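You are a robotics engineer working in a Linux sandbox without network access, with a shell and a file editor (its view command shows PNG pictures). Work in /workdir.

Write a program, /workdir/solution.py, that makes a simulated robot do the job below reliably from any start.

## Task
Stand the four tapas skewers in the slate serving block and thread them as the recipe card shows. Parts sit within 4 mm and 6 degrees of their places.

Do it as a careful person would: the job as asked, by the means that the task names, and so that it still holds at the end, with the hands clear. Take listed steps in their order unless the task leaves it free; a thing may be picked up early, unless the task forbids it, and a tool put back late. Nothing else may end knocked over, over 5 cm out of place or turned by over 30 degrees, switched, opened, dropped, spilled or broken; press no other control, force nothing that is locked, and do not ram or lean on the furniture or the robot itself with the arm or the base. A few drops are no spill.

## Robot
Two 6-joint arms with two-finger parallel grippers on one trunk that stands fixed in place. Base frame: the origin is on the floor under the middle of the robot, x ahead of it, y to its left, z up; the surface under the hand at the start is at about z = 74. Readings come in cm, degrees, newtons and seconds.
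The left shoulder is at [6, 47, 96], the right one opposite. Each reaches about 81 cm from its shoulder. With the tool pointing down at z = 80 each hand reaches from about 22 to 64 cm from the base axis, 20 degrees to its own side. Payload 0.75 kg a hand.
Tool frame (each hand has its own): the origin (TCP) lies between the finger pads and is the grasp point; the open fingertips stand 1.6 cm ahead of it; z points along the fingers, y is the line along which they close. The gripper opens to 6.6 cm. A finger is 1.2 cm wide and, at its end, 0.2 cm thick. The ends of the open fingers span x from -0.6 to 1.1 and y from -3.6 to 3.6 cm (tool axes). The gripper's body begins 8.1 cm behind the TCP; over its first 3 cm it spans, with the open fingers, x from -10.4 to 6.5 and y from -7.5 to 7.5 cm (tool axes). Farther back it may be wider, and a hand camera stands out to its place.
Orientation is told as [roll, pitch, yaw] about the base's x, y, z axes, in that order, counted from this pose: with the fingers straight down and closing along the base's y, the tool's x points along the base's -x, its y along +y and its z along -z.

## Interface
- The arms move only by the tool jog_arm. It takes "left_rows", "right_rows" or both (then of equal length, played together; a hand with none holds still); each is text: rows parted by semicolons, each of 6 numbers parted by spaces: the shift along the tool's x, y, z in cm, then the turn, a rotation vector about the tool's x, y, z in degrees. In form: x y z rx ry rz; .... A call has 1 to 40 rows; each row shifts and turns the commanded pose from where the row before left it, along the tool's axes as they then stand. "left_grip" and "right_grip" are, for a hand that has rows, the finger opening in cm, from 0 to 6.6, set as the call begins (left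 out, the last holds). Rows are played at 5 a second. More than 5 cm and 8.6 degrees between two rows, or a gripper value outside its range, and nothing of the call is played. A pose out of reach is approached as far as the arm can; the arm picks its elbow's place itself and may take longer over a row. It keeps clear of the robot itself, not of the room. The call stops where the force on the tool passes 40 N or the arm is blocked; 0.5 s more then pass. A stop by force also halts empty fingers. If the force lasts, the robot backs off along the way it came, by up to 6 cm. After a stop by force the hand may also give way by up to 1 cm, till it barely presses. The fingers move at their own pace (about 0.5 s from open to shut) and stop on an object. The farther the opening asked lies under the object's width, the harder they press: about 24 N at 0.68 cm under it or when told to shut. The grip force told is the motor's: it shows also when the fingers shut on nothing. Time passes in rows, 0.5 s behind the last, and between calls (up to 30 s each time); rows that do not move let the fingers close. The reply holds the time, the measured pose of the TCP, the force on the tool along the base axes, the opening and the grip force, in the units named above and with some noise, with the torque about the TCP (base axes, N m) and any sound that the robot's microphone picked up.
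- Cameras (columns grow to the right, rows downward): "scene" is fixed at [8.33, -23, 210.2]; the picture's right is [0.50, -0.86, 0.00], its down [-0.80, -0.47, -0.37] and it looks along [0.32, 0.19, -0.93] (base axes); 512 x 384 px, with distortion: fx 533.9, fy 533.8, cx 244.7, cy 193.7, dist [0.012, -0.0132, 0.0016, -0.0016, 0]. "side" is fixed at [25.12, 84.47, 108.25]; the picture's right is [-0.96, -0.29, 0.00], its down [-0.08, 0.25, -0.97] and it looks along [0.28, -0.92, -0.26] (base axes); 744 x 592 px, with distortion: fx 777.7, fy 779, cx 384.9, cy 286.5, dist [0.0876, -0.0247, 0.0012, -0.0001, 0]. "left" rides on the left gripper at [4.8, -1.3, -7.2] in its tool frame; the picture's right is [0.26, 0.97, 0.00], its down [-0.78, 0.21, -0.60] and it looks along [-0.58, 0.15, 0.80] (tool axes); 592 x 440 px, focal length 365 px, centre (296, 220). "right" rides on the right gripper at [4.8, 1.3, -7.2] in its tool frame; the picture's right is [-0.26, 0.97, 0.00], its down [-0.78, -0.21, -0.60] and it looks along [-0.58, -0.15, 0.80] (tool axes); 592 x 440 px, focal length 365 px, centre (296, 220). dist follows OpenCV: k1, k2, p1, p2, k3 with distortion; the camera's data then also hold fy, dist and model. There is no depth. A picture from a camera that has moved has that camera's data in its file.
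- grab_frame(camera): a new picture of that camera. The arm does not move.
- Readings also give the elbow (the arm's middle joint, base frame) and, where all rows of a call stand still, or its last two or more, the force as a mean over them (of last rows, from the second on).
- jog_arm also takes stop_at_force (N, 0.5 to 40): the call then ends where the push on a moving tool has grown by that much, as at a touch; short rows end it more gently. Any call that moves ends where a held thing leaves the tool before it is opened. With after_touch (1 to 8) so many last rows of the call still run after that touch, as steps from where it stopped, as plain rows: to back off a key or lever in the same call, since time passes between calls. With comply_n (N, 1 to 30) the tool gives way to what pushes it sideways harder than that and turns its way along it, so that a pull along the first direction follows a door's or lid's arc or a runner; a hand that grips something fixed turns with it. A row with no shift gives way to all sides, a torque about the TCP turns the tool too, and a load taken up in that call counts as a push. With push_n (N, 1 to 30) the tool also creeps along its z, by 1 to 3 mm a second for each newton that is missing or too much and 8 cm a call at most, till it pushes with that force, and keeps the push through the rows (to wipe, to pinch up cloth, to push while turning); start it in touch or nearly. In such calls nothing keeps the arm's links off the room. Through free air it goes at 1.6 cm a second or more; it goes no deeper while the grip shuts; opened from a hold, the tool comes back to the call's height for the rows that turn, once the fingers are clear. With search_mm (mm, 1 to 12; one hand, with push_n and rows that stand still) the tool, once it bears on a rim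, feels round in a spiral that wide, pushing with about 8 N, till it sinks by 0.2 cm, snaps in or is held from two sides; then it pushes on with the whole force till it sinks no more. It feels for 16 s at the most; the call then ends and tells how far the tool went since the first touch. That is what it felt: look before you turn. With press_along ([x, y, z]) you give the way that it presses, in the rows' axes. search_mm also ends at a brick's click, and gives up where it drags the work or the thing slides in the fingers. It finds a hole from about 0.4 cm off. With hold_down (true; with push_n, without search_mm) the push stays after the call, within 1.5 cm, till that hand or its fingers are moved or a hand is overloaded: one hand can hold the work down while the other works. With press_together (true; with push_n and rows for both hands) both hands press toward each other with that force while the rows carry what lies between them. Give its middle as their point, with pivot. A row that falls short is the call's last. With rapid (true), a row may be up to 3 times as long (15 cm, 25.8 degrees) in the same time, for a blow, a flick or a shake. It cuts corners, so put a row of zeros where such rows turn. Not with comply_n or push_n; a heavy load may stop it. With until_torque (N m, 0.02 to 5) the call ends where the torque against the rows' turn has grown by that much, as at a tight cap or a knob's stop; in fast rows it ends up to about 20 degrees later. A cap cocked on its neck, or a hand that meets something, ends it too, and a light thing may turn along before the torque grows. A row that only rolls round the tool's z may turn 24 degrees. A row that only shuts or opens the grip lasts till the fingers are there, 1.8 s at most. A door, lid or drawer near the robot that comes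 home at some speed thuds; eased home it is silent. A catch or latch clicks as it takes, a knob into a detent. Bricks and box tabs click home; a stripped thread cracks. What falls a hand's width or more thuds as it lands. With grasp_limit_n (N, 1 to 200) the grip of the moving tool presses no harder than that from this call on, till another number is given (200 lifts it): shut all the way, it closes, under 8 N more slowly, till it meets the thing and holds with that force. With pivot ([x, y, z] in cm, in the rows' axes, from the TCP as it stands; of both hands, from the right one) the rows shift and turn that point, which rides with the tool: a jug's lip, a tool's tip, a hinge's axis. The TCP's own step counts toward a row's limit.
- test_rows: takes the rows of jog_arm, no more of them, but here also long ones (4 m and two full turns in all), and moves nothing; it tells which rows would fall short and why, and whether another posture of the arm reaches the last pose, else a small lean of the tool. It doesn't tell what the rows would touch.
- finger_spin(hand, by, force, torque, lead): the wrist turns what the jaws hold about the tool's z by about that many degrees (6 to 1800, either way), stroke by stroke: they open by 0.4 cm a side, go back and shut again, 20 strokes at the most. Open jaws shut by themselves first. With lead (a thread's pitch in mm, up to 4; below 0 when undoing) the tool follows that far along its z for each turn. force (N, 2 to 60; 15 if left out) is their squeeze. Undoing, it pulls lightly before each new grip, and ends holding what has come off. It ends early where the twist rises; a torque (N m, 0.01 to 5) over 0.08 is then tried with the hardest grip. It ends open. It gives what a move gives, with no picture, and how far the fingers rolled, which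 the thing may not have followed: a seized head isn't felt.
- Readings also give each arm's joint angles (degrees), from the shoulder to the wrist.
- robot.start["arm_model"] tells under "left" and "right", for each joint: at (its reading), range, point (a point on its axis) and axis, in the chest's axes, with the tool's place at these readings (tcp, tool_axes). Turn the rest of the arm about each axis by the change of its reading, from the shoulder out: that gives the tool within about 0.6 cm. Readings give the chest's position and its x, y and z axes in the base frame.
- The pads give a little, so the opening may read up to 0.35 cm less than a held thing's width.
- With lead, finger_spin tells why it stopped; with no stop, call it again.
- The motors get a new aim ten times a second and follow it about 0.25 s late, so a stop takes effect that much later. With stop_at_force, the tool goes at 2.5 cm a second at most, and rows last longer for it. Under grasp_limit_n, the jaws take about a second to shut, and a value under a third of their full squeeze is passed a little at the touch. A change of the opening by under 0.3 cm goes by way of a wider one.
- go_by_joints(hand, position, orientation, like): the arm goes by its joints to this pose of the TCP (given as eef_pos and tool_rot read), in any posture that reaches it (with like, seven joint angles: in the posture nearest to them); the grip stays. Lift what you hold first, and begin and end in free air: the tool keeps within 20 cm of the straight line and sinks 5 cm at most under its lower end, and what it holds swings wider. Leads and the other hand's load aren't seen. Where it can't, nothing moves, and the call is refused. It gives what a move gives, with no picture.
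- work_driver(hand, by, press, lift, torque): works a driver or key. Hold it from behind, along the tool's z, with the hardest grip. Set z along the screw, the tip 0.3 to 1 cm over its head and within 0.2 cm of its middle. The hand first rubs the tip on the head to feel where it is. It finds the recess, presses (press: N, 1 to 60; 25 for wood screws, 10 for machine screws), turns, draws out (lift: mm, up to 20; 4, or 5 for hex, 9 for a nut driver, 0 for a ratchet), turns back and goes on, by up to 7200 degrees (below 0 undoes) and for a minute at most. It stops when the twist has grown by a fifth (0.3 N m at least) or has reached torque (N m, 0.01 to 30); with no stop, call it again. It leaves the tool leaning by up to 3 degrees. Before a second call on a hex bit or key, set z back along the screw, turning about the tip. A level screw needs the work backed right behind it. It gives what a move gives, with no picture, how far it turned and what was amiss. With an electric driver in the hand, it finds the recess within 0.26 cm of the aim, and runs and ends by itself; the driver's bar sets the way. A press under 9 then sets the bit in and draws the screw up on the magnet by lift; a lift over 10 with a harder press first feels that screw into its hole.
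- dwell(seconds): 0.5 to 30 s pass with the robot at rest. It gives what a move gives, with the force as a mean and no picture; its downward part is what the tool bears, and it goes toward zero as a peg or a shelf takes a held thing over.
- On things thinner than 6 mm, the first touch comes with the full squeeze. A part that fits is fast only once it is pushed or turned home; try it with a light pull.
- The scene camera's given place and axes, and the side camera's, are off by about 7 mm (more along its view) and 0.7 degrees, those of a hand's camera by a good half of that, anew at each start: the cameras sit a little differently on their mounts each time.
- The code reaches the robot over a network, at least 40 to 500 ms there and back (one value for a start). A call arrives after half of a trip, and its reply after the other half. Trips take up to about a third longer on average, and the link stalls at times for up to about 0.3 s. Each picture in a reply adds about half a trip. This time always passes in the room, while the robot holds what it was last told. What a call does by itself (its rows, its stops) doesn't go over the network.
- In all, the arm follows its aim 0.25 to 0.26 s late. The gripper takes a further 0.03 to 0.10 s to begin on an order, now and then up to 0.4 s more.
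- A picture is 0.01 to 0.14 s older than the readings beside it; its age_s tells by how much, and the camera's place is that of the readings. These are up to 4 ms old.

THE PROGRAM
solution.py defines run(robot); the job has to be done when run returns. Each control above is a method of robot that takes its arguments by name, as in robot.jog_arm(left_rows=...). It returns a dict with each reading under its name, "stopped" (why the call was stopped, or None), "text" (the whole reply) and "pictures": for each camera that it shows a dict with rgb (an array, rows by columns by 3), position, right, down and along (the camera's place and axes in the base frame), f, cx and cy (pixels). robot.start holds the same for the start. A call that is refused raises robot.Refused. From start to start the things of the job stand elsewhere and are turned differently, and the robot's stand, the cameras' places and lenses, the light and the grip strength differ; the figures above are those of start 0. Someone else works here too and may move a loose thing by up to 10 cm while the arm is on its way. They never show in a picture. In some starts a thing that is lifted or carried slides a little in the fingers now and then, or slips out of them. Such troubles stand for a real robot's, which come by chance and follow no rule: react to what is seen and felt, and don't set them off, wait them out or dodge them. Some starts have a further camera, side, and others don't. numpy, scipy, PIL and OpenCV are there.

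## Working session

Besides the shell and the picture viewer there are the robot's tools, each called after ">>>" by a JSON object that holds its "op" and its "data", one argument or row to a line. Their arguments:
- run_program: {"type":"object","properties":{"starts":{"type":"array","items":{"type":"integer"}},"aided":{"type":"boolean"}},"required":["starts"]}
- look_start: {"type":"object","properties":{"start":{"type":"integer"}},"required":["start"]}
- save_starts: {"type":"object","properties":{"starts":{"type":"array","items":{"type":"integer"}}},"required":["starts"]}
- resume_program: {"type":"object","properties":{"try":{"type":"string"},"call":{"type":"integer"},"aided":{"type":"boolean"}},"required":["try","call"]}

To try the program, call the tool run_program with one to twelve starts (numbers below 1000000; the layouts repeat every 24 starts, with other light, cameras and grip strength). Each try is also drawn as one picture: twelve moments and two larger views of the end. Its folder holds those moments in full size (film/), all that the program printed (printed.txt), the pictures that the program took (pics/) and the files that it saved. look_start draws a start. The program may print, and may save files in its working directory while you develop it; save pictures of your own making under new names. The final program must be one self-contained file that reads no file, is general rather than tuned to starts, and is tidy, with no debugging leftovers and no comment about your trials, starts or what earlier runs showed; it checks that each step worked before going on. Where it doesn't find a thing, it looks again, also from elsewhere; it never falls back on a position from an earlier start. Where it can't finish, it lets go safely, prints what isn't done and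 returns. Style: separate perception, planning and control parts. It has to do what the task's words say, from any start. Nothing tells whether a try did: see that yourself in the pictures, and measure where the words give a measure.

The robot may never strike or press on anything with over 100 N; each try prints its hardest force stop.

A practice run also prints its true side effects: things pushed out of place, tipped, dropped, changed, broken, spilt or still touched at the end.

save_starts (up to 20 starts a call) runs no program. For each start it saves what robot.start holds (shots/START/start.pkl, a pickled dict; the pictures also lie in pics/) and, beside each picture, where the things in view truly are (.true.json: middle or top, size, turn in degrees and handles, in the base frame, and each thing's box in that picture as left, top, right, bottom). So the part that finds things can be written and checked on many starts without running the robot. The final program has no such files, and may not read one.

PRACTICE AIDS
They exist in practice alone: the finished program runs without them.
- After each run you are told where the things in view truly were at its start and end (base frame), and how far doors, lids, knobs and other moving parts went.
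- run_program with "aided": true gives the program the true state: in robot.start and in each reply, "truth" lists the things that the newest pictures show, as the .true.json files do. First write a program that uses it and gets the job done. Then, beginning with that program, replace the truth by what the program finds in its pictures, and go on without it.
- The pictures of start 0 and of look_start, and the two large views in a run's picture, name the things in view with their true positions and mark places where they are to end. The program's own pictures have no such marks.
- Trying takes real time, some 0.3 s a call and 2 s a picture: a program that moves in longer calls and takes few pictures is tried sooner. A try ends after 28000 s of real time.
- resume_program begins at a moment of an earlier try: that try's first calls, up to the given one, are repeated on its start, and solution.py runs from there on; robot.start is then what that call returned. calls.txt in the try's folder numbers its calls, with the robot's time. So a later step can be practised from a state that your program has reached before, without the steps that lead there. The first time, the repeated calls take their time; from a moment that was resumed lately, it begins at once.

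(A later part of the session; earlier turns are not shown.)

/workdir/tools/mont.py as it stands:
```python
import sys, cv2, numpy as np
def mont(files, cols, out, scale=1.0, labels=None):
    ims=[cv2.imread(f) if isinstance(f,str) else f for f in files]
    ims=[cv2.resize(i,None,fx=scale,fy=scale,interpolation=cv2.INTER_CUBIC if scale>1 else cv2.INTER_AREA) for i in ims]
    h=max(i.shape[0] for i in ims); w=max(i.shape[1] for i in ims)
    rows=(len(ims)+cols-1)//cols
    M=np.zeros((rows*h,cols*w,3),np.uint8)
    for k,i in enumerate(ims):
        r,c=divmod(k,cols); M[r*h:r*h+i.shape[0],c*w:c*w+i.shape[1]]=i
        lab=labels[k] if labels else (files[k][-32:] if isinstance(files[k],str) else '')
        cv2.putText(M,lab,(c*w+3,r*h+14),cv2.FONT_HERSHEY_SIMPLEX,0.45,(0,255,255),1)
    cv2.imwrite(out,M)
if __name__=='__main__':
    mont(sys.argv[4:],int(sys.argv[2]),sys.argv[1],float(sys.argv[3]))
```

```bash
cd /workdir; python3 tools/mont.py view/a.png 3 0.9 $(ls shots/*/pics/000_side.png | head -9)
```

```text
(no output)
```

View /workdir/view/a.png

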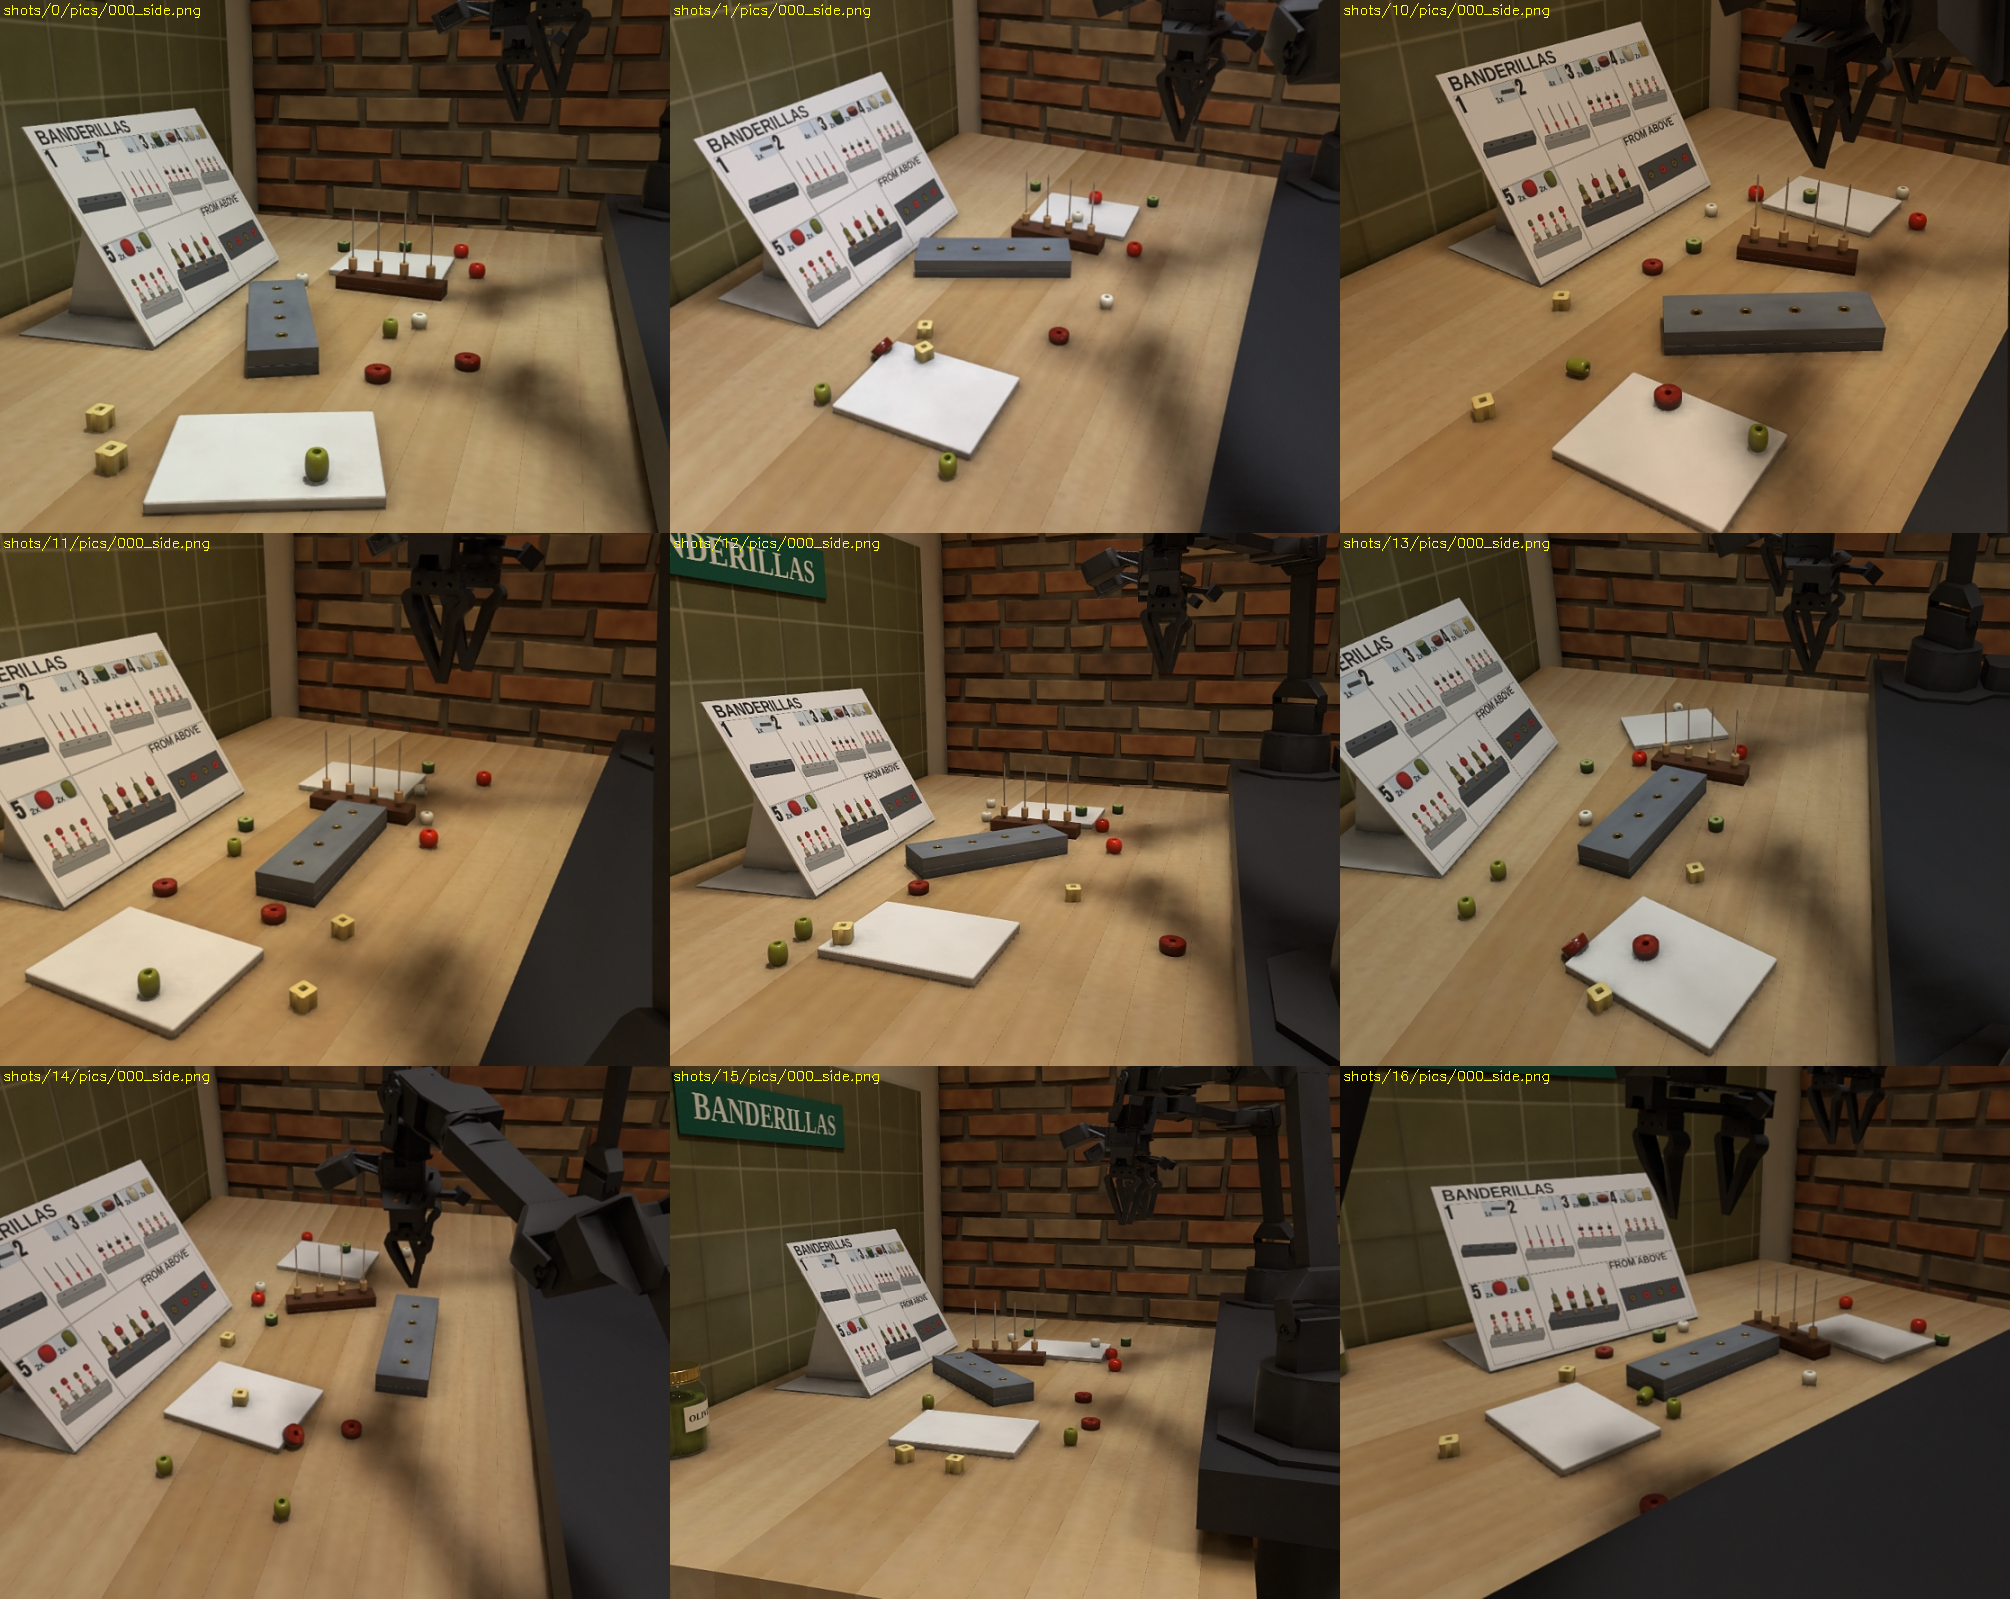

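```bash
cd /workdir; mkdir -p dev; cat > dev/base0.py <<'E'
import time, pickle, os
import numpy as np, cv2
from scipy.spatial.transform import Rotation as Rot
R0=np.diag([-1.,1.,-1.])
def rpy2R(r): return Rot.from_euler('xyz',r,degrees=True).as_matrix()@R0
def R2rpy(R): return Rot.from_matrix(R@R0).as_euler('xyz',degrees=True)
class Arm:
    def __init__(s,robot,hand):
        s.robot=robot; s.hand=hand; s.take(robot.start); s.cp=s.p.copy(); s.cR=s.R.copy()
    def take(s,r):
        s.r=r; s.p=np.array(r[s.hand+'_eef_pos'],float); s.R=rpy2R(r[s.hand+'_tool_rot'])
    def rows(s,p,R,step=3.,ang=7.,hold=0):
        p=np.array(p,float)
        rv=Rot.from_matrix(s.cR.T@R).as_rotvec()
        n=max(1,int(np.ceil(max(np.linalg.norm(p-s.cp)/step,np.degrees(np.linalg.norm(rv))/ang))))
        out=[];Rk=s.cR;d=(p-s.cp)/n
        for k in range(n):
            out.append(np.r_[Rk.T@d,np.degrees(rv/n)]); Rk=Rk@Rot.from_rotvec(rv/n).as_matrix()
        s.cp=p;s.cR=R
        return out+[np.zeros(6)]*hold
    def play(s,rows,grip=None,**kw):
        kw[s.hand+'_rows']=';'.join(' '.join('%.4f'%v for v in r) for r in rows)
        if grip is not None: kw[s.hand+'_grip']=grip
        t=time.time(); r=s.robot.jog_arm(**kw); s.take(r); s.dt=time.time()-t
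        return r
    def go(s,p,R=None,step=3.,hold=0,grip=None,tag='',**kw):
        r=s.play(s.rows(p,s.cR if R is None else R,step,hold=hold),grip,**kw)
        print(tag,s.hand,'t',r['clock'],'cmd',s.cp.round(2),'err',(s.p-s.cp).round(2),'rot',np.degrees(Rot.from_matrix(s.R@s.cR.T).as_rotvec()).round(1),'F',r[s.hand+'_force'],'w',r[s.hand+'_grip_width'],r['stopped'],list(r.get('pictures',{})),'%.1fs'%s.dt)
        return r
E
cat dev/base0.py > solution.py; cat >> solution.py <<'E'
def run(robot):
    print(os.getcwd(), [m for m in dir(robot) if not m.startswith('__')])
    L=Arm(robot,'left');A=Arm(robot,'right')
    r=L.go([25,35,106]); print(r['text']); print(r.keys())
    r=A.go([52,-5,104],rpy2R([0,-15,0]))
    t=time.time(); r=robot.grab_frame(camera='right'); print(time.time()-t, r['text'], r.keys())
    for y,z in ((12,100),(0,100),(-14,100)):
        A.go([62,y,z],rpy2R([0,-20,0])); robot.grab_frame(camera='right')
    for y,z in ((-12,92),(0,92),(12,92)):
        A.go([63,y,z],rpy2R([0,-10,0]),tag='x') if y>-10 else A.go([64,-8,z],rpy2R([0,-10,0]))
        robot.grab_frame(camera='right')
    A.go([50,0,100],rpy2R([0,0,0]))
    for k in range(3): A.go(A.cp,tag='still')
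    for k in range(6): A.go(A.cp+[0.1,0,0],tag='dx')
    for k in range(6): A.go(A.cp+[-0.1,0,0],tag='-dx')
    for k in range(6): A.go(A.cp+[0,0,0.2],tag='dz')
    t=time.time(); r=robot.dwell(seconds=1); print(time.time()-t, r['text'])
    t=time.time(); r=robot.go_by_joints(hand='right',position=[45,-10,100],orientation=[0,0,0]); print(time.time()-t, r['text'])
    t=time.time(); r=robot.test_rows(right_rows='-60 0 0 0 0 0'); print(time.time()-t, r)
E
```

```text
(no output)
```

>>> {"op": "run_program", "data": {
  "starts": [0]
}}

```text
start 0: the program ran to its end; ended at 35 s after 40 calls; force stops 0; side effects: none; picture: runs/004_start0/film.png
truly, at the start (base frame, cm): slate serving block middle [59.1, 4.5, 75.7], turned 114.0 degrees; tapas skewer middle [43.3, -17.0, 80.9], turned -94.0 degrees; chorizo slice middle [34.4, 7.6, 74.6], turned 29.0 degrees; manchego cube middle [61.0, 37.6, 75.0], turned -8.0 degrees; green olive middle [42.9, 35.8, 76.4], turned -137.0 degrees; tapas skewer middle [47.5, -17.3, 80.9], turned -94.0 degrees; gherkin chunk middle [63.8, -38.6, 74.9], turned -1.0 degrees; pearl onion middle [63.7, -16.0, 74.9], turned -155.0 degrees; cherry tomato middle [37.7, -28.6, 75.2], turned 135.0 degrees; tapas skewer middle [51.7, -17.6, 80.9], turned -94.0 degrees; chorizo slice middle [43.4, 13.9, 74.6], turned 120.0 degrees; manchego cube middle [66.3, 31.8, 75.0], turned 180.0 degrees; green olive middle [45.1, 1.2, 75.2], turned -32.0 degrees; tapas skewer middle [55.8, -17.9, 80.9], turned -94.0 degrees; gherkin chunk middle [52.7, -42.1, 74.9], turned 100.0 degrees; pearl onion middle [42.2, -3.2, 74.9], turned -116.0 degrees
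truly, at the end (base frame, cm): slate serving block middle [59.1, 4.5, 75.7], turned 114.0 degrees; tapas skewer middle [43.3, -17.0, 80.9], turned -94.0 degrees; chorizo slice middle [34.4, 7.6, 74.6], turned 29.0 degrees; manchego cube middle [61.0, 37.6, 75.0], turned -8.0 degrees; green olive middle [42.9, 35.8, 76.4], turned -137.0 degrees; tapas skewer middle [47.5, -17.3, 80.9], turned -94.0 degrees; gherkin chunk middle [63.8, -38.6, 74.9], turned -1.0 degrees; pearl onion middle [63.7, -16.0, 74.9], turned -155.0 degrees; cherry tomato middle [37.7, -28.6, 75.2], turned 135.0 degrees; tapas skewer middle [51.7, -17.6, 80.9], turned -94.0 degrees; chorizo slice middle [43.4, 13.9, 74.6], turned 120.0 degrees; manchego cube middle [66.3, 31.8, 75.0], turned 180.0 degrees; green olive middle [45.1, 1.2, 75.2], turned -32.0 degrees; tapas skewer middle [55.8, -17.9, 80.9], turned -94.0 degrees; gherkin chunk middle [52.7, -42.1, 74.9], turned 100.0 degrees; pearl onion middle [42.2, -3.2, 74.9], turned -116.0 degrees
-0.2] w 6.6 None [] 0.7s
dz right t 28.6 cmd [ 50.    0.  100.4] err [-15.01 -19.5    4.64] rot [-0.6  9.7  0.1] F [-0.1, -0.5, -2.6] w 6.6 None [] 0.4s
dz right t 29.4 cmd [ 50.    0.  100.6] err [-14.97 -19.49   4.81] rot [-0.4  9.5  0.1] F [-1.4, -1.5, -2.0] w 6.6 None [] 0.4s
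dz right t 30.1 cmd [ 50.    0.  100.8] err [-14.99 -19.48   4.75] rot [-0.4  9.5  0. ] F [-0.9, -0.1, -1.4] w 6.6 None [] 0.5s
dz right t 30.9 cmd [ 50.   0. 101.] err [-14.97 -19.47   4.94] rot [-0.3  9.4  0.1] F [-1.2, -1.9, -2.7] w 6.6 None [] 0.5s
dz right t 31.7 cmd [ 50.    0.  101.2] err [-14.97 -19.48   4.99] rot [-0.3  9.4  0.2] F [-1.2, -1.5, -2.5] w 6.6 None [] 0.4s
0.7864725589752197 clock: 33.3
left_eef_pos: [24.86, 35.03, 105.97]
left_tool_rot: [0.4, 0.6, -0.1]
left_force: [1.3, -0.8, 0.0]
left_mean force: [0.57, -0.46, -0.07]
left_wrist_torque: [-0.01, -0.01, -0.04]
left_grip_width: 6.59
left_grip_force: 0.1
left_joint angles: [32.3, -25.2, 0.0, 114.7, 0.0, 91.3, 32.1]
left_elbow: [-0.34, 51.08, 125.64]
right_eef_pos: [35.04, -19.47, 106.23]
right_tool_rot: [-0.3, 9.3, 0.2]
right_force: [-1.5, -0.9, -1.4]
right_mean force: [-1.49, -1.07, -2.25]
right_wrist_torque: [0.04, -0.08, -0.02]
right_grip_width: 6.6
right_grip_force: 0.0
right_joint angles: [40.6, 13.0, 0.0, 73.0, 6.0, 101.2, 41.1]
right_elbow: [15.29, -38.81, 123.76]
chest position: [-0.01, -0.0, 96.0]
chest axes: [[1.0, 0.0, 0.0], [0.0, 1.0, 0.0], [0.0, 0.0, 1.0]]
1.1163208484649658 clock: 34.7
left_eef_pos: [24.85, 35.03, 105.97]
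left_tool_rot: [0.4, 0.6, -0.1]
left_force: [0.7, -1.2, 0.6]
left_wrist_torque: [-0.01, -0.02, 0.01]
left_grip_width: 6.59
left_grip_force: 0.0
left_joint angles: [32.3, -25.2, 0.0, 114.7, 0.0, 91.3, 32.1]
left_elbow: [-0.34, 51.08, 125.64]
right_eef_pos: [44.84, -10.29, 99.17]
right_tool_rot: [-1.0, 1.4, 0.1]
right_force: [-5.1, -4.1, -1.2]
right_wrist_torque: [-0.1, 0.06, 0.01]
right_grip_width: 6.6
right_grip_force: 0.0
right_joint angles: [43.3, 41.7, 0.0, 39.3, 0.3, 100.7, 43.1]
right_elbow: [23.64, -30.08, 114.41]
chest position: [-0.01, -0.0, 96.0]
chest axes: [[1.0, 0.0, 0.0], [0.0, 1.0, 0.0], [0.0, 0.0, 1.0]]
0.15651893615722656 {'stopped': None, 'text': 'right hand would fall short: row 1 (row 1: the arm is stretched; short by 57.4 cm and 0.0 degrees; no clear posture reaches the last pose from here)', 'right hand would fall short': 'row 1 (row 1: the arm is stretched; short by 57.4 cm and 0.0 degrees; no clear posture reaches the last pose from here)', 'pictures': {}}
```

```bash
cd /workdir; ls runs/004_start0 runs/004_start0/pics; grep -v "^left_\|^right_\|^chest" runs/004_start0/printed.txt | cut -c1-330 | head -40; head -12 runs/004_start0/calls.txt | cut -c1-250
```

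```text
runs/004_start0:
calls.txt
film
film.png
pics
printed.txt
solution.py

runs/004_start0/pics:
000_left.json
000_left.png
000_right.json
000_right.png
000_scene.json
000_scene.png
000_side.json
000_side.png
003_right.json
003_right.png
006_right.json
006_right.png
008_right.json
008_right.png
010_right.json
010_right.png
012_right.json
012_right.png
015_right.json
015_right.png
017_right.json
017_right.png
/workdir/runs/004_start0 ['Refused', '_answer', '_n', 'start']
 left t 2.4 cmd [ 25.  35. 106.] err [ 0.07 -0.11  0.06] rot [-0.5 -0.2  0. ] F [2.5, -2.4, 1.1] w 6.59 None [] 1.0s
clock: 2.4
left joints allow a turn about the tool's z of: [200.0, -140.0]
dict_keys(['stopped', 'text', 'clock', 'left_eef_pos', 'left_tool_rot', 'left_force', 'left_wrist_torque', 'left_grip_width', 'left_grip_force', 'left_joint angles', 'left_elbow', 'right_eef_pos', 'right_tool_rot', 'right_force', 'right_wrist_torque', 'right_grip_width', 'right_grip_force', 'right_joint angles', 'right_elbow', "
 right t 4.2 cmd [ 52.  -5. 104.] err [-5.42 -2.45 -0.42] rot [-0.1  4.3 -0.1] F [-2.4, -2.4, -0.1] w 6.6 None [] 1.1s
0.5427303314208984 taken dict_keys(['stopped', 'text', 'taken', 'pictures'])
 right t 5.2 cmd [ 62.  12. 100.] err [-15.36 -19.41   3.57] rot [ 0.   9.2 -0.1] F [-1.5, -1.4, -0.2] w 6.6 None [] 0.4s
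 right t 7.0 cmd [ 62.   0. 100.] err [-15.1  -19.39   2.62] rot [-0.7 10.1 -0.5] F [4.8, 4.5, 1.4] w 6.6 None [] 1.2s
 right t 8.7 cmd [ 62. -14. 100.] err [-15.21 -19.48   2.89] rot [ 0.  10.1 -0.2] F [4.7, 2.1, 1.7] w 6.6 None [] 1.2s
 right t 10.2 cmd [64. -8. 92.] err [-16.71 -19.66   3.28] rot [0.2 9.4 0.2] F [-4.6, -2.0, -0.8] w 6.6 None [] 0.8s
x right t 11.5 cmd [63.  0. 92.] err [-16.74 -19.51   3.42] rot [0.2 9.5 0.3] F [-3.8, -3.3, -2.2] w 6.6 None [] 0.8s
x right t 13.0 cmd [63. 12. 92.] err [-16.78 -19.34   3.46] rot [-0.   9.5  0.4] F [-4.6, -5.7, -2.6] w 6.6 None [] 0.8s
 right t 15.1 cmd [ 50.   0. 100.] err [-14.85 -19.13   4.9 ] rot [-0.1  9.  -0.1] F [3.2, 2.8, 1.6] w 6.6 None [] 0.9s
still right t 15.9 cmd [ 50.   0. 100.] err [-14.93 -19.21   4.9 ] rot [-0.2  9.2 -0.1] F [2.8, 2.8, 0.3] w 6.6 None [] 0.5s
still right t 16.7 cmd [ 50.   0. 100.] err [-14.93 -19.22   4.91] rot [-0.2  9.2 -0.1] F [2.4, 3.5, 0.1] w 6.6 None [] 0.6s
still right t 17.5 cmd [ 50.   0. 100.] err [-14.94 -19.23   4.91] rot [-0.2  9.3 -0.1] F [2.2, 2.9, -0.5] w 6.6 None [] 0.4s
dx right t 18.3 cmd [ 50.1   0.  100. ] err [-15.05 -19.25   4.92] rot [-0.2  9.3  0. ] F [0.8, 1.2, -0.3] w 6.6 None [] 0.3s
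dx right t 19.1 cmd [ 50.2   0.  100. ] err [-15.15 -19.28   4.94] rot [-0.3  9.3  0. ] F [0.6, -0.5, -0.9] w 6.6 None [] 0.3s
dx right t 19.9 cmd [ 50.3   0.  100. ] err [-15.24 -19.33   4.96] rot [-0.3  9.4  0. ] F [-1.6, -0.5, -2.1] w 6.6 None [] 0.3s
dx right t 20.7 cmd [ 50.4   0.  100. ] err [-15.3  -19.36   4.97] rot [-0.3  9.4  0. ] F [-0.6, 0.0, -1.3] w 6.6 None [] 0.4s
dx right t 21.5 cmd [ 50.5   0.  100. ] err [-15.34 -19.43   4.99] rot [-0.2  9.3  0. ] F [-2.9, -1.8, -2.1] w 6.6 None [] 0.3s
dx right t 22.2 cmd [ 50.6   0.  100. ] err [-15.33 -19.41   5.11] rot [-0.1  9.2  0. ] F [-1.8, -2.7, -1.9] w 6.6 None [] 0.6s
-dx right t 23.0 cmd [ 50.5   0.  100. ] err [-15.23 -19.41   5.12] rot [-0.1  9.2  0. ] F [-1.9, -2.2, -2.1] w 6.6 None [] 0.5s
-dx right t 23.8 cmd [ 50.4   0.  100. ] err [-15.13 -19.41   5.14] rot [-0.1  9.2  0. ] F [-1.9, -0.6, -1.2] w 6.6 None [] 0.5s
-dx right t 24.6 cmd [ 50.3   0.  100. ] err [-15.03 -19.41   5.14] rot [-0.1  9.2  0. ] F [2.0, 1.8, 0.9] w 6.6 None [] 0.4s
-dx right t 25.4 cmd [ 50.2   0.  100. ] err [-14.94 -19.41   5.13] rot [-0.1  9.2  0. ] F [2.9, 2.7, 1.4] w 6.6 None [] 0.5s
-dx right t 26.2 cmd [ 50.1   0.  100. ] err [-14.85 -19.42   5.13] rot [-0.1  9.2  0. ] F [3.8, 2.7, 1.1] w 6.6 None [] 0.5s
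-dx right t 27.0 cmd [ 50.   0. 100.] err [-14.89 -19.42   4.96] rot [-0.3  9.4  0. ] F [4.2, 2.5, 2.0] w 6.6 None [] 0.4s
dz right t 27.8 cmd [ 50.    0.  100.2] err [-14.9  -19.42   4.77] rot [-0.3  9.4  0. ] F [3.1, 1.8, -0.2] w 6.6 None [] 0.7s
dz right t 28.6 cmd [ 50.    0.  100.4] err [-15.01 -19.5    4.64] rot [-0.6  9.7  0.1] F [-0.1, -0.5, -2.6] w 6.6 None [] 0.4s
dz right t 29.4 cmd [ 50.    0.  100.6] err [-14.97 -19.49   4.81] rot [-0.4  9.5  0.1] F [-1.4, -1.5, -2.0] w 6.6 None [] 0.4s
dz right t 30.1 cmd [ 50.    0.  100.8] err [-14.99 -19.48   4.75] rot [-0.4  9.5  0. ] F [-0.9, -0.1, -1.4] w 6.6 None [] 0.5s
dz right t 30.9 cmd [ 50.   0. 101.] err [-14.97 -19.47   4.94] rot [-0.3  9.4  0.1] F [-1.2, -1.9, -2.7] w 6.6 None [] 0.5s
dz right t 31.7 cmd [ 50.    0.  101.2] err [-14.97 -19.48   4.99] rot [-0.3  9.4  0.2] F [-1.2, -1.5, -2.5] w 6.6 None [] 0.4s
0.7864725589752197 clock: 33.3
1.1163208484649658 clock: 34.7
0.15651893615722656 {'stopped': None, 'text': 'right hand would fall short: row 1 (row 1: the arm is stretched; short by 57.4 cm and 0.0 degrees; no clear posture reaches the last pose from here)', 'right hand would fall short': 'row 1 (row 1: the arm is stretched; short by 57.4 cm and 0.0 degrees; no clear posture reaches the l
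1 2.4 s jog_arm
2 4.2 s jog_arm
3 4.3 s grab_frame
4 5.2 s jog_arm
5 5.2 s grab_frame
6 7.0 s jog_arm
7 7.0 s grab_frame
8 8.7 s jog_arm
9 8.8 s grab_frame
10 10.2 s jog_arm
11 10.3 s grab_frame
12 11.5 s jog_arm
```

```bash
cd /workdir; python3 - <<'E'
import cv2,numpy as np,sys
sys.path.insert(0,'tools')
from mont import mont
a=cv2.imread('runs/004_start0/pics/003_right.png')[::-1,::-1]
b=cv2.imread('runs/004_start0/pics/012_right.png')[::-1,::-1]
mont([a.copy(),b.copy()],2,'view/a.png',1.7)
E
```

```text
(no output)
```

View /workdir/view/a.png

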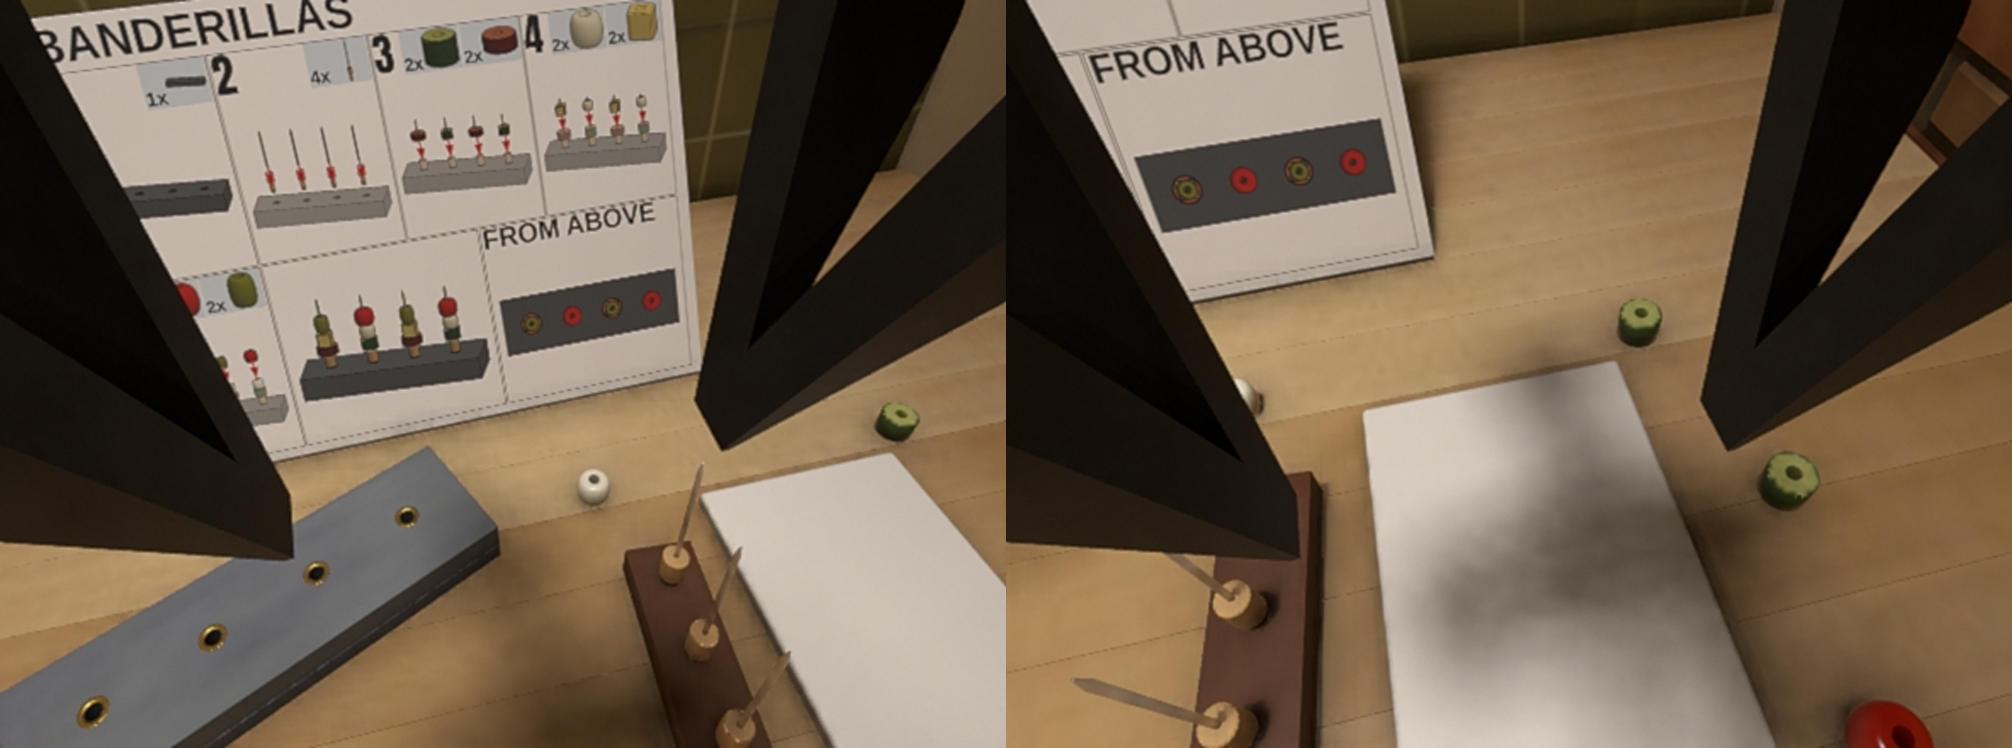

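```bash
cd /workdir; cat > dev/kin.py <<'E'
import numpy as np
from scipy.spatial.transform import Rotation as Rot
R0=np.diag([-1.,1.,-1.])
def rpy2R(r): return Rot.from_euler('xyz',r,degrees=True).as_matrix()@R0
def R2rpy(R): return Rot.from_matrix(R@R0).as_euler('xyz',degrees=True)
def rx(a): c,s=np.cos(a),np.sin(a); return np.array([[1,0,0],[0,c,-s],[0,s,c]])
def ry(a): c,s=np.cos(a),np.sin(a); return np.array([[c,0,s],[0,1,0],[-s,0,c]])
def rz(a): c,s=np.cos(a),np.sin(a); return np.array([[c,-s,0],[s,c,0],[0,0,1]])
SH={'left':np.array([6.,47.,96.]),'right':np.array([6.,-47.,96.])}
L1=30.585;L2=30.0;L3=19.974;A0=np.arctan2(5.955,30)
TOOL=np.array([[0,0,1.],[0,1,0],[-1,0,0]])   # columns: tool axes in the last link's frame
def fk(hand,q):
    R=rz(q[0])@ry(q[1]); e=SH[hand]+R@np.array([5.955,0,30.])
    R=R@ry(q[2]); w=e+R@np.array([L2,0,0])
    R=R@rx(q[3])@ry(q[4])@rx(q[5])
    return w+R[:,0]*L3,R@TOOL
def ik(hand,p,R):
    w=p-R[:,2]*L3-SH[hand]; r=np.hypot(w[0],w[1]); d=np.linalg.norm(w)
    if d>L1+L2-1e-6: return None
    q0=np.arctan2(w[1],w[0]); el=np.arctan2(w[2],r)
    up=el+np.arccos((L1*L1+d*d-L2*L2)/(2*L1*d)); q1=np.pi/2-up-A0
    dn=np.arccos((L2*L2+d*d-L1*L1)/(2*L2*d))-el; q2=dn-q1
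    M=(rz(q0)@ry(dn)).T@R@TOOL.T
    q4=np.arccos(np.clip(M[0,0],-1,1)); q3=np.arctan2(M[1,0],-M[2,0]); q5=np.arctan2(M[0,1],M[0,2])
    return np.array([q0,q1,q2,q3,q4,q5])
def pose(az,tilt,roll=0.):
    """az: heading of fingers' lean, tilt from vertical, roll about tool z (deg)"""
    return rz(np.radians(az))@ry(-np.radians(tilt))@R0@rz(np.radians(roll))
E
python3 - <<'E'
import sys,pickle,json; sys.path.insert(0,'dev')
from kin import *
np.set_printoptions(precision=2,suppress=True)
for s in (0,1,4,7):
    st=pickle.load(open(f'shots/{s}/start.pkl','rb'))
    for h in ('left','right'):
        p=np.array(st[h+'_eef_pos']);R=rpy2R(st[h+'_tool_rot']);q=ik(h,p,R)
        print(h,np.degrees(q),st['arm_model'][h]['at'],fk(h,q)[0]-p, st['arm_model'][h]['point'][1],st['chest position'])
        P=st['pictures'][h]; C=np.c_[P['right'],P['down'],P['along']]
        print('   cam',R.T@(P['position']-p),(R.T@C).T.round(3).tolist(),P['f'],P['cx'],P['cy'],P['rgb'].shape)
for s in range(24):
    st=pickle.load(open(f'shots/{s}/start.pkl','rb'))
    print(s,[(c,P['rgb'].shape[:2],P['f']) for c,P in st['pictures'].items()],st['left_eef_pos'],st['right_eef_pos'])
E
python3 - <<'E'
import cv2,numpy as np,sys
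sys.path.insert(0,'/workdir/tools')
from mont import mont
ims=[cv2.imread(f'/workdir/shots/{s}/pics/000_side.png')[90:400,0:400] for s in range(24)]
mont(ims,6,'/workdir/view/a.png',0.85,[str(s) for s in range(24)])
E
```

```text
left [-60.16  13.02 -17.75  -0.03  95.67 -59.96] [60.15, 13.03, 0.01, 72.21, 0.07, 95.71, 59.91] [ 0. -0.  0.] [6.0, 47.0, 0.0] [-0.01, -0.0, 96.0]
   cam [ 4.73 -1.27 -7.31] [[0.258, 0.966, 0.0], [-0.774, 0.207, -0.598], [-0.578, 0.154, 0.802]] 364.6 296.0 220.0 (440, 592, 3)
right [51.24 12.08 -8.47 -0.13 87.19 50.95] [51.22, 12.1, 0.0, 81.53, -0.05, 87.18, 50.91] [0. 0. 0.] [6.0, -47.0, 0.0] [-0.01, -0.0, 96.0]
   cam [ 4.83  1.37 -7.2 ] [[-0.255, 0.967, -0.001], [-0.775, -0.205, -0.598], [-0.578, -0.152, 0.802]] 364.6 296.0 220.0 (440, 592, 3)
left [-61.51  24.4  -38.37  -0.01 104.78 -61.21] [61.48, 24.41, 0.0, 51.62, 0.09, 104.8, 61.14] [ 0. -0.  0.] [6.0, 47.0, 0.0] [-0.01, -0.01, 96.0]
   cam [ 4.77 -1.18 -7.29] [[0.255, 0.967, -0.0], [-0.775, 0.205, -0.597], [-0.578, 0.153, 0.802]] 364.6 296.0 220.0 (440, 592, 3)
right [50.5   7.88 -9.58 -0.   92.48 50.19] [50.51, 7.87, 0.0, 80.42, -0.02, 92.52, 50.23] [0. 0. 0.] [6.0, -47.0, 0.0] [-0.01, -0.01, 96.0]
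   cam [ 4.92  1.32 -7.24] [[-0.258, 0.966, -0.001], [-0.774, -0.207, -0.598], [-0.578, -0.154, 0.801]] 364.6 296.0 220.0 (440, 592, 3)
left [-61.15  21.45 -32.11  -0.05 101.6  -61.06] [61.16, 21.51, 0.01, 57.81, 0.07, 101.63, 61.01] [ 0. -0.  0.] [6.0, 47.0, 0.0] [0.02, 0.01, 96.01]
   cam [ 4.96 -1.29 -7.33] [[0.256, 0.967, 0.001], [-0.776, 0.206, -0.596], [-0.577, 0.152, 0.803]] 364.6 296.0 220.0 (440, 592, 3)
right [39.38  3.5  10.54  0.14 76.75 39.25] [39.39, 3.51, 0.0, 100.48, 0.14, 76.85, 39.17] [0. 0. 0.] [6.0, -47.0, 0.0] [0.02, 0.01, 96.01]
   cam [ 4.85  1.18 -7.23] [[-0.255, 0.967, 0.001], [-0.776, -0.204, -0.597], [-0.577, -0.153, 0.803]] 364.6 296.0 220.0 (440, 592, 3)
left [-52.22  17.71 -15.84   0.04  89.   -52.02] [52.22, 17.72, 0.0, 74.12, 0.03, 89.05, 52.02] [ 0. -0.  0.] [6.0, 47.0, 0.0] [0.0, -0.0, 96.01]
   cam [ 4.91 -1.21 -7.29] [[0.256, 0.967, 0.001], [-0.776, 0.206, -0.596], [-0.577, 0.152, 0.803]] 364.6 296.0 220.0 (440, 592, 3)
right [35.59  7.26  3.24 -0.08 80.42 35.4 ] [35.6, 7.26, 0.0, 93.24, -0.11, 80.47, 35.35] [0. 0. 0.] [6.0, -47.0, 0.0] [0.0, -0.0, 96.01]
   cam [ 4.9   1.21 -7.21] [[-0.257, 0.967, 0.002], [-0.775, -0.205, -0.598], [-0.577, -0.154, 0.802]] 364.6 296.0 220.0 (440, 592, 3)
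0 [('scene', (384, 512), 533.9), ('right', (440, 592), 364.6), ('left', (440, 592), 364.6), ('side', (592, 744), 777.7)] [26.95, 10.45, 106.39] [32.18, -14.46, 102.23]
1 [('scene', (384, 512), 533.9), ('right', (440, 592), 364.6), ('left', (440, 592), 364.6), ('side', (592, 744), 688.9)] [28.25, 6.0, 108.13] [31.27, -16.35, 105.82]
2 [('scene', (384, 512), 438.2), ('right', (440, 592), 364.6), ('left', (440, 592), 364.6), ('side', (592, 744), 780.9)] [31.67, 15.62, 104.49] [28.17, -6.17, 106.09]
3 [('scene', (384, 512), 533.9), ('right', (440, 592), 364.6), ('left', (440, 592), 364.6), ('side', (592, 744), 677.8)] [31.84, 15.2, 103.29] [32.9, -12.66, 105.2]
4 [('scene', (384, 512), 508.9), ('right', (440, 592), 364.6), ('left', (440, 592), 364.6), ('side', (592, 744), 670.8)] [28.02, 6.99, 107.32] [34.26, -23.74, 98.33]
5 [('scene', (384, 512), 515.6), ('right', (440, 592), 364.6), ('left', (440, 592), 364.6), ('side', (592, 744), 738.3)] [33.86, 9.79, 98.92] [35.41, -22.12, 104.32]
6 [('scene', (384, 512), 389.2), ('right', (440, 592), 364.6), ('left', (440, 592), 364.6), ('side', (592, 744), 732.7)] [32.46, 13.8, 99.93] [32.82, -12.9, 105.28]
7 [('scene', (384, 512), 414.1), ('right', (440, 592), 364.6), ('left', (440, 592), 364.6), ('side', (592, 744), 804.3)] [33.26, 11.85, 101.82] [37.63, -24.4, 99.57]
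8 [('scene', (384, 512), 379.5), ('right', (440, 592), 364.6), ('left', (440, 592), 364.6), ('side', (592, 744), 658.6)] [27.94, 7.07, 107.01] [30.51, -17.82, 108.08]
9 [('scene', (384, 512), 491.3), ('right', (440, 592), 364.6), ('left', (440, 592), 364.6), ('side', (592, 744), 700.2)] [33.59, 10.72, 101.14] [31.82, -15.34, 103.51]
10 [('scene', (384, 512), 449.6), ('right', (440, 592), 364.6), ('left', (440, 592), 364.6), ('side', (592, 744), 804.3)] [34.4, 7.59, 103.68] [35.49, -22.01, 101.8]
11 [('scene', (384, 512), 410.9), ('right', (440, 592), 364.6), ('left', (440, 592), 364.6), ('side', (592, 744), 752.7)] [27.41, 9.06, 105.88] [40.68, -30.22, 103.56]
12 [('scene', (384, 512), 463.4), ('right', (440, 592), 364.6), ('left', (440, 592), 364.6), ('side', (592, 744), 669.2)] [27.98, 7.1, 106.25] [31.01, -16.94, 107.01]
13 [('scene', (384, 512), 444.5), ('right', (440, 592), 364.6), ('left', (440, 592), 364.6), ('side', (592, 744), 685.4)] [27.9, 7.27, 104.62] [35.67, -21.71, 106.06]
14 [('scene', (384, 512), 494.1), ('right', (440, 592), 364.6), ('left', (440, 592), 364.6), ('side', (592, 744), 664.6)] [35.19, 0.34, 98.78] [42.7, -37.45, 107.88]
15 [('scene', (384, 512), 533.9), ('right', (440, 592), 364.6), ('left', (440, 592), 364.6), ('side', (592, 744), 804.3)] [32.2, 14.48, 106.3] [32.8, -13.02, 105.71]
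16 [('scene', (384, 512), 478.0), ('right', (440, 592), 364.6), ('left', (440, 592), 364.6), ('side', (592, 744), 702.9)] [28.58, 4.0, 104.36] [41.19, -35.9, 108.85]
17 [('scene', (384, 512), 533.9), ('right', (440, 592), 364.6), ('left', (440, 592), 364.6), ('side', (592, 744), 684.5)] [32.08, 14.76, 104.36] [33.98, -69.89, 99.3]
18 [('scene', (384, 512), 533.9), ('right', (440, 592), 364.6), ('left', (440, 592), 364.6), ('side', (592, 744), 739.3)] [34.55, 6.95, 101.05] [35.47, -22.05, 106.59]
19 [('scene', (384, 512), 476.1), ('right', (440, 592), 364.6), ('left', (440, 592), 364.6), ('side', (592, 744), 722.9)] [40.18, 10.83, 95.99] [30.59, -17.76, 107.55]
20 [('scene', (384, 512), 490.9), ('right', (440, 592), 364.6), ('left', (440, 592), 364.6), ('side', (592, 744), 782.8)] [27.1, 10.01, 105.9] [30.97, -17.03, 108.66]
21 [('scene', (384, 512), 464.6), ('right', (440, 592), 364.6), ('left', (440, 592), 364.6), ('side', (592, 744), 804.3)] [38.61, 15.72, 96.17] [39.01, -22.01, 102.87]
22 [('scene', (384, 512), 443.1), ('right', (440, 592), 364.6), ('left', (440, 592), 364.6), ('side', (592, 744), 713.8)] [36.87, 27.4, 98.98] [35.03, -3.4, 96.06]
23 [('scene', (384, 512), 447.5), ('right', (440, 592), 364.6), ('left', (440, 592), 364.6), ('side', (592, 744), 804.3)] [33.53, 11.04, 102.58] [36.59, -20.02, 102.14]
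```

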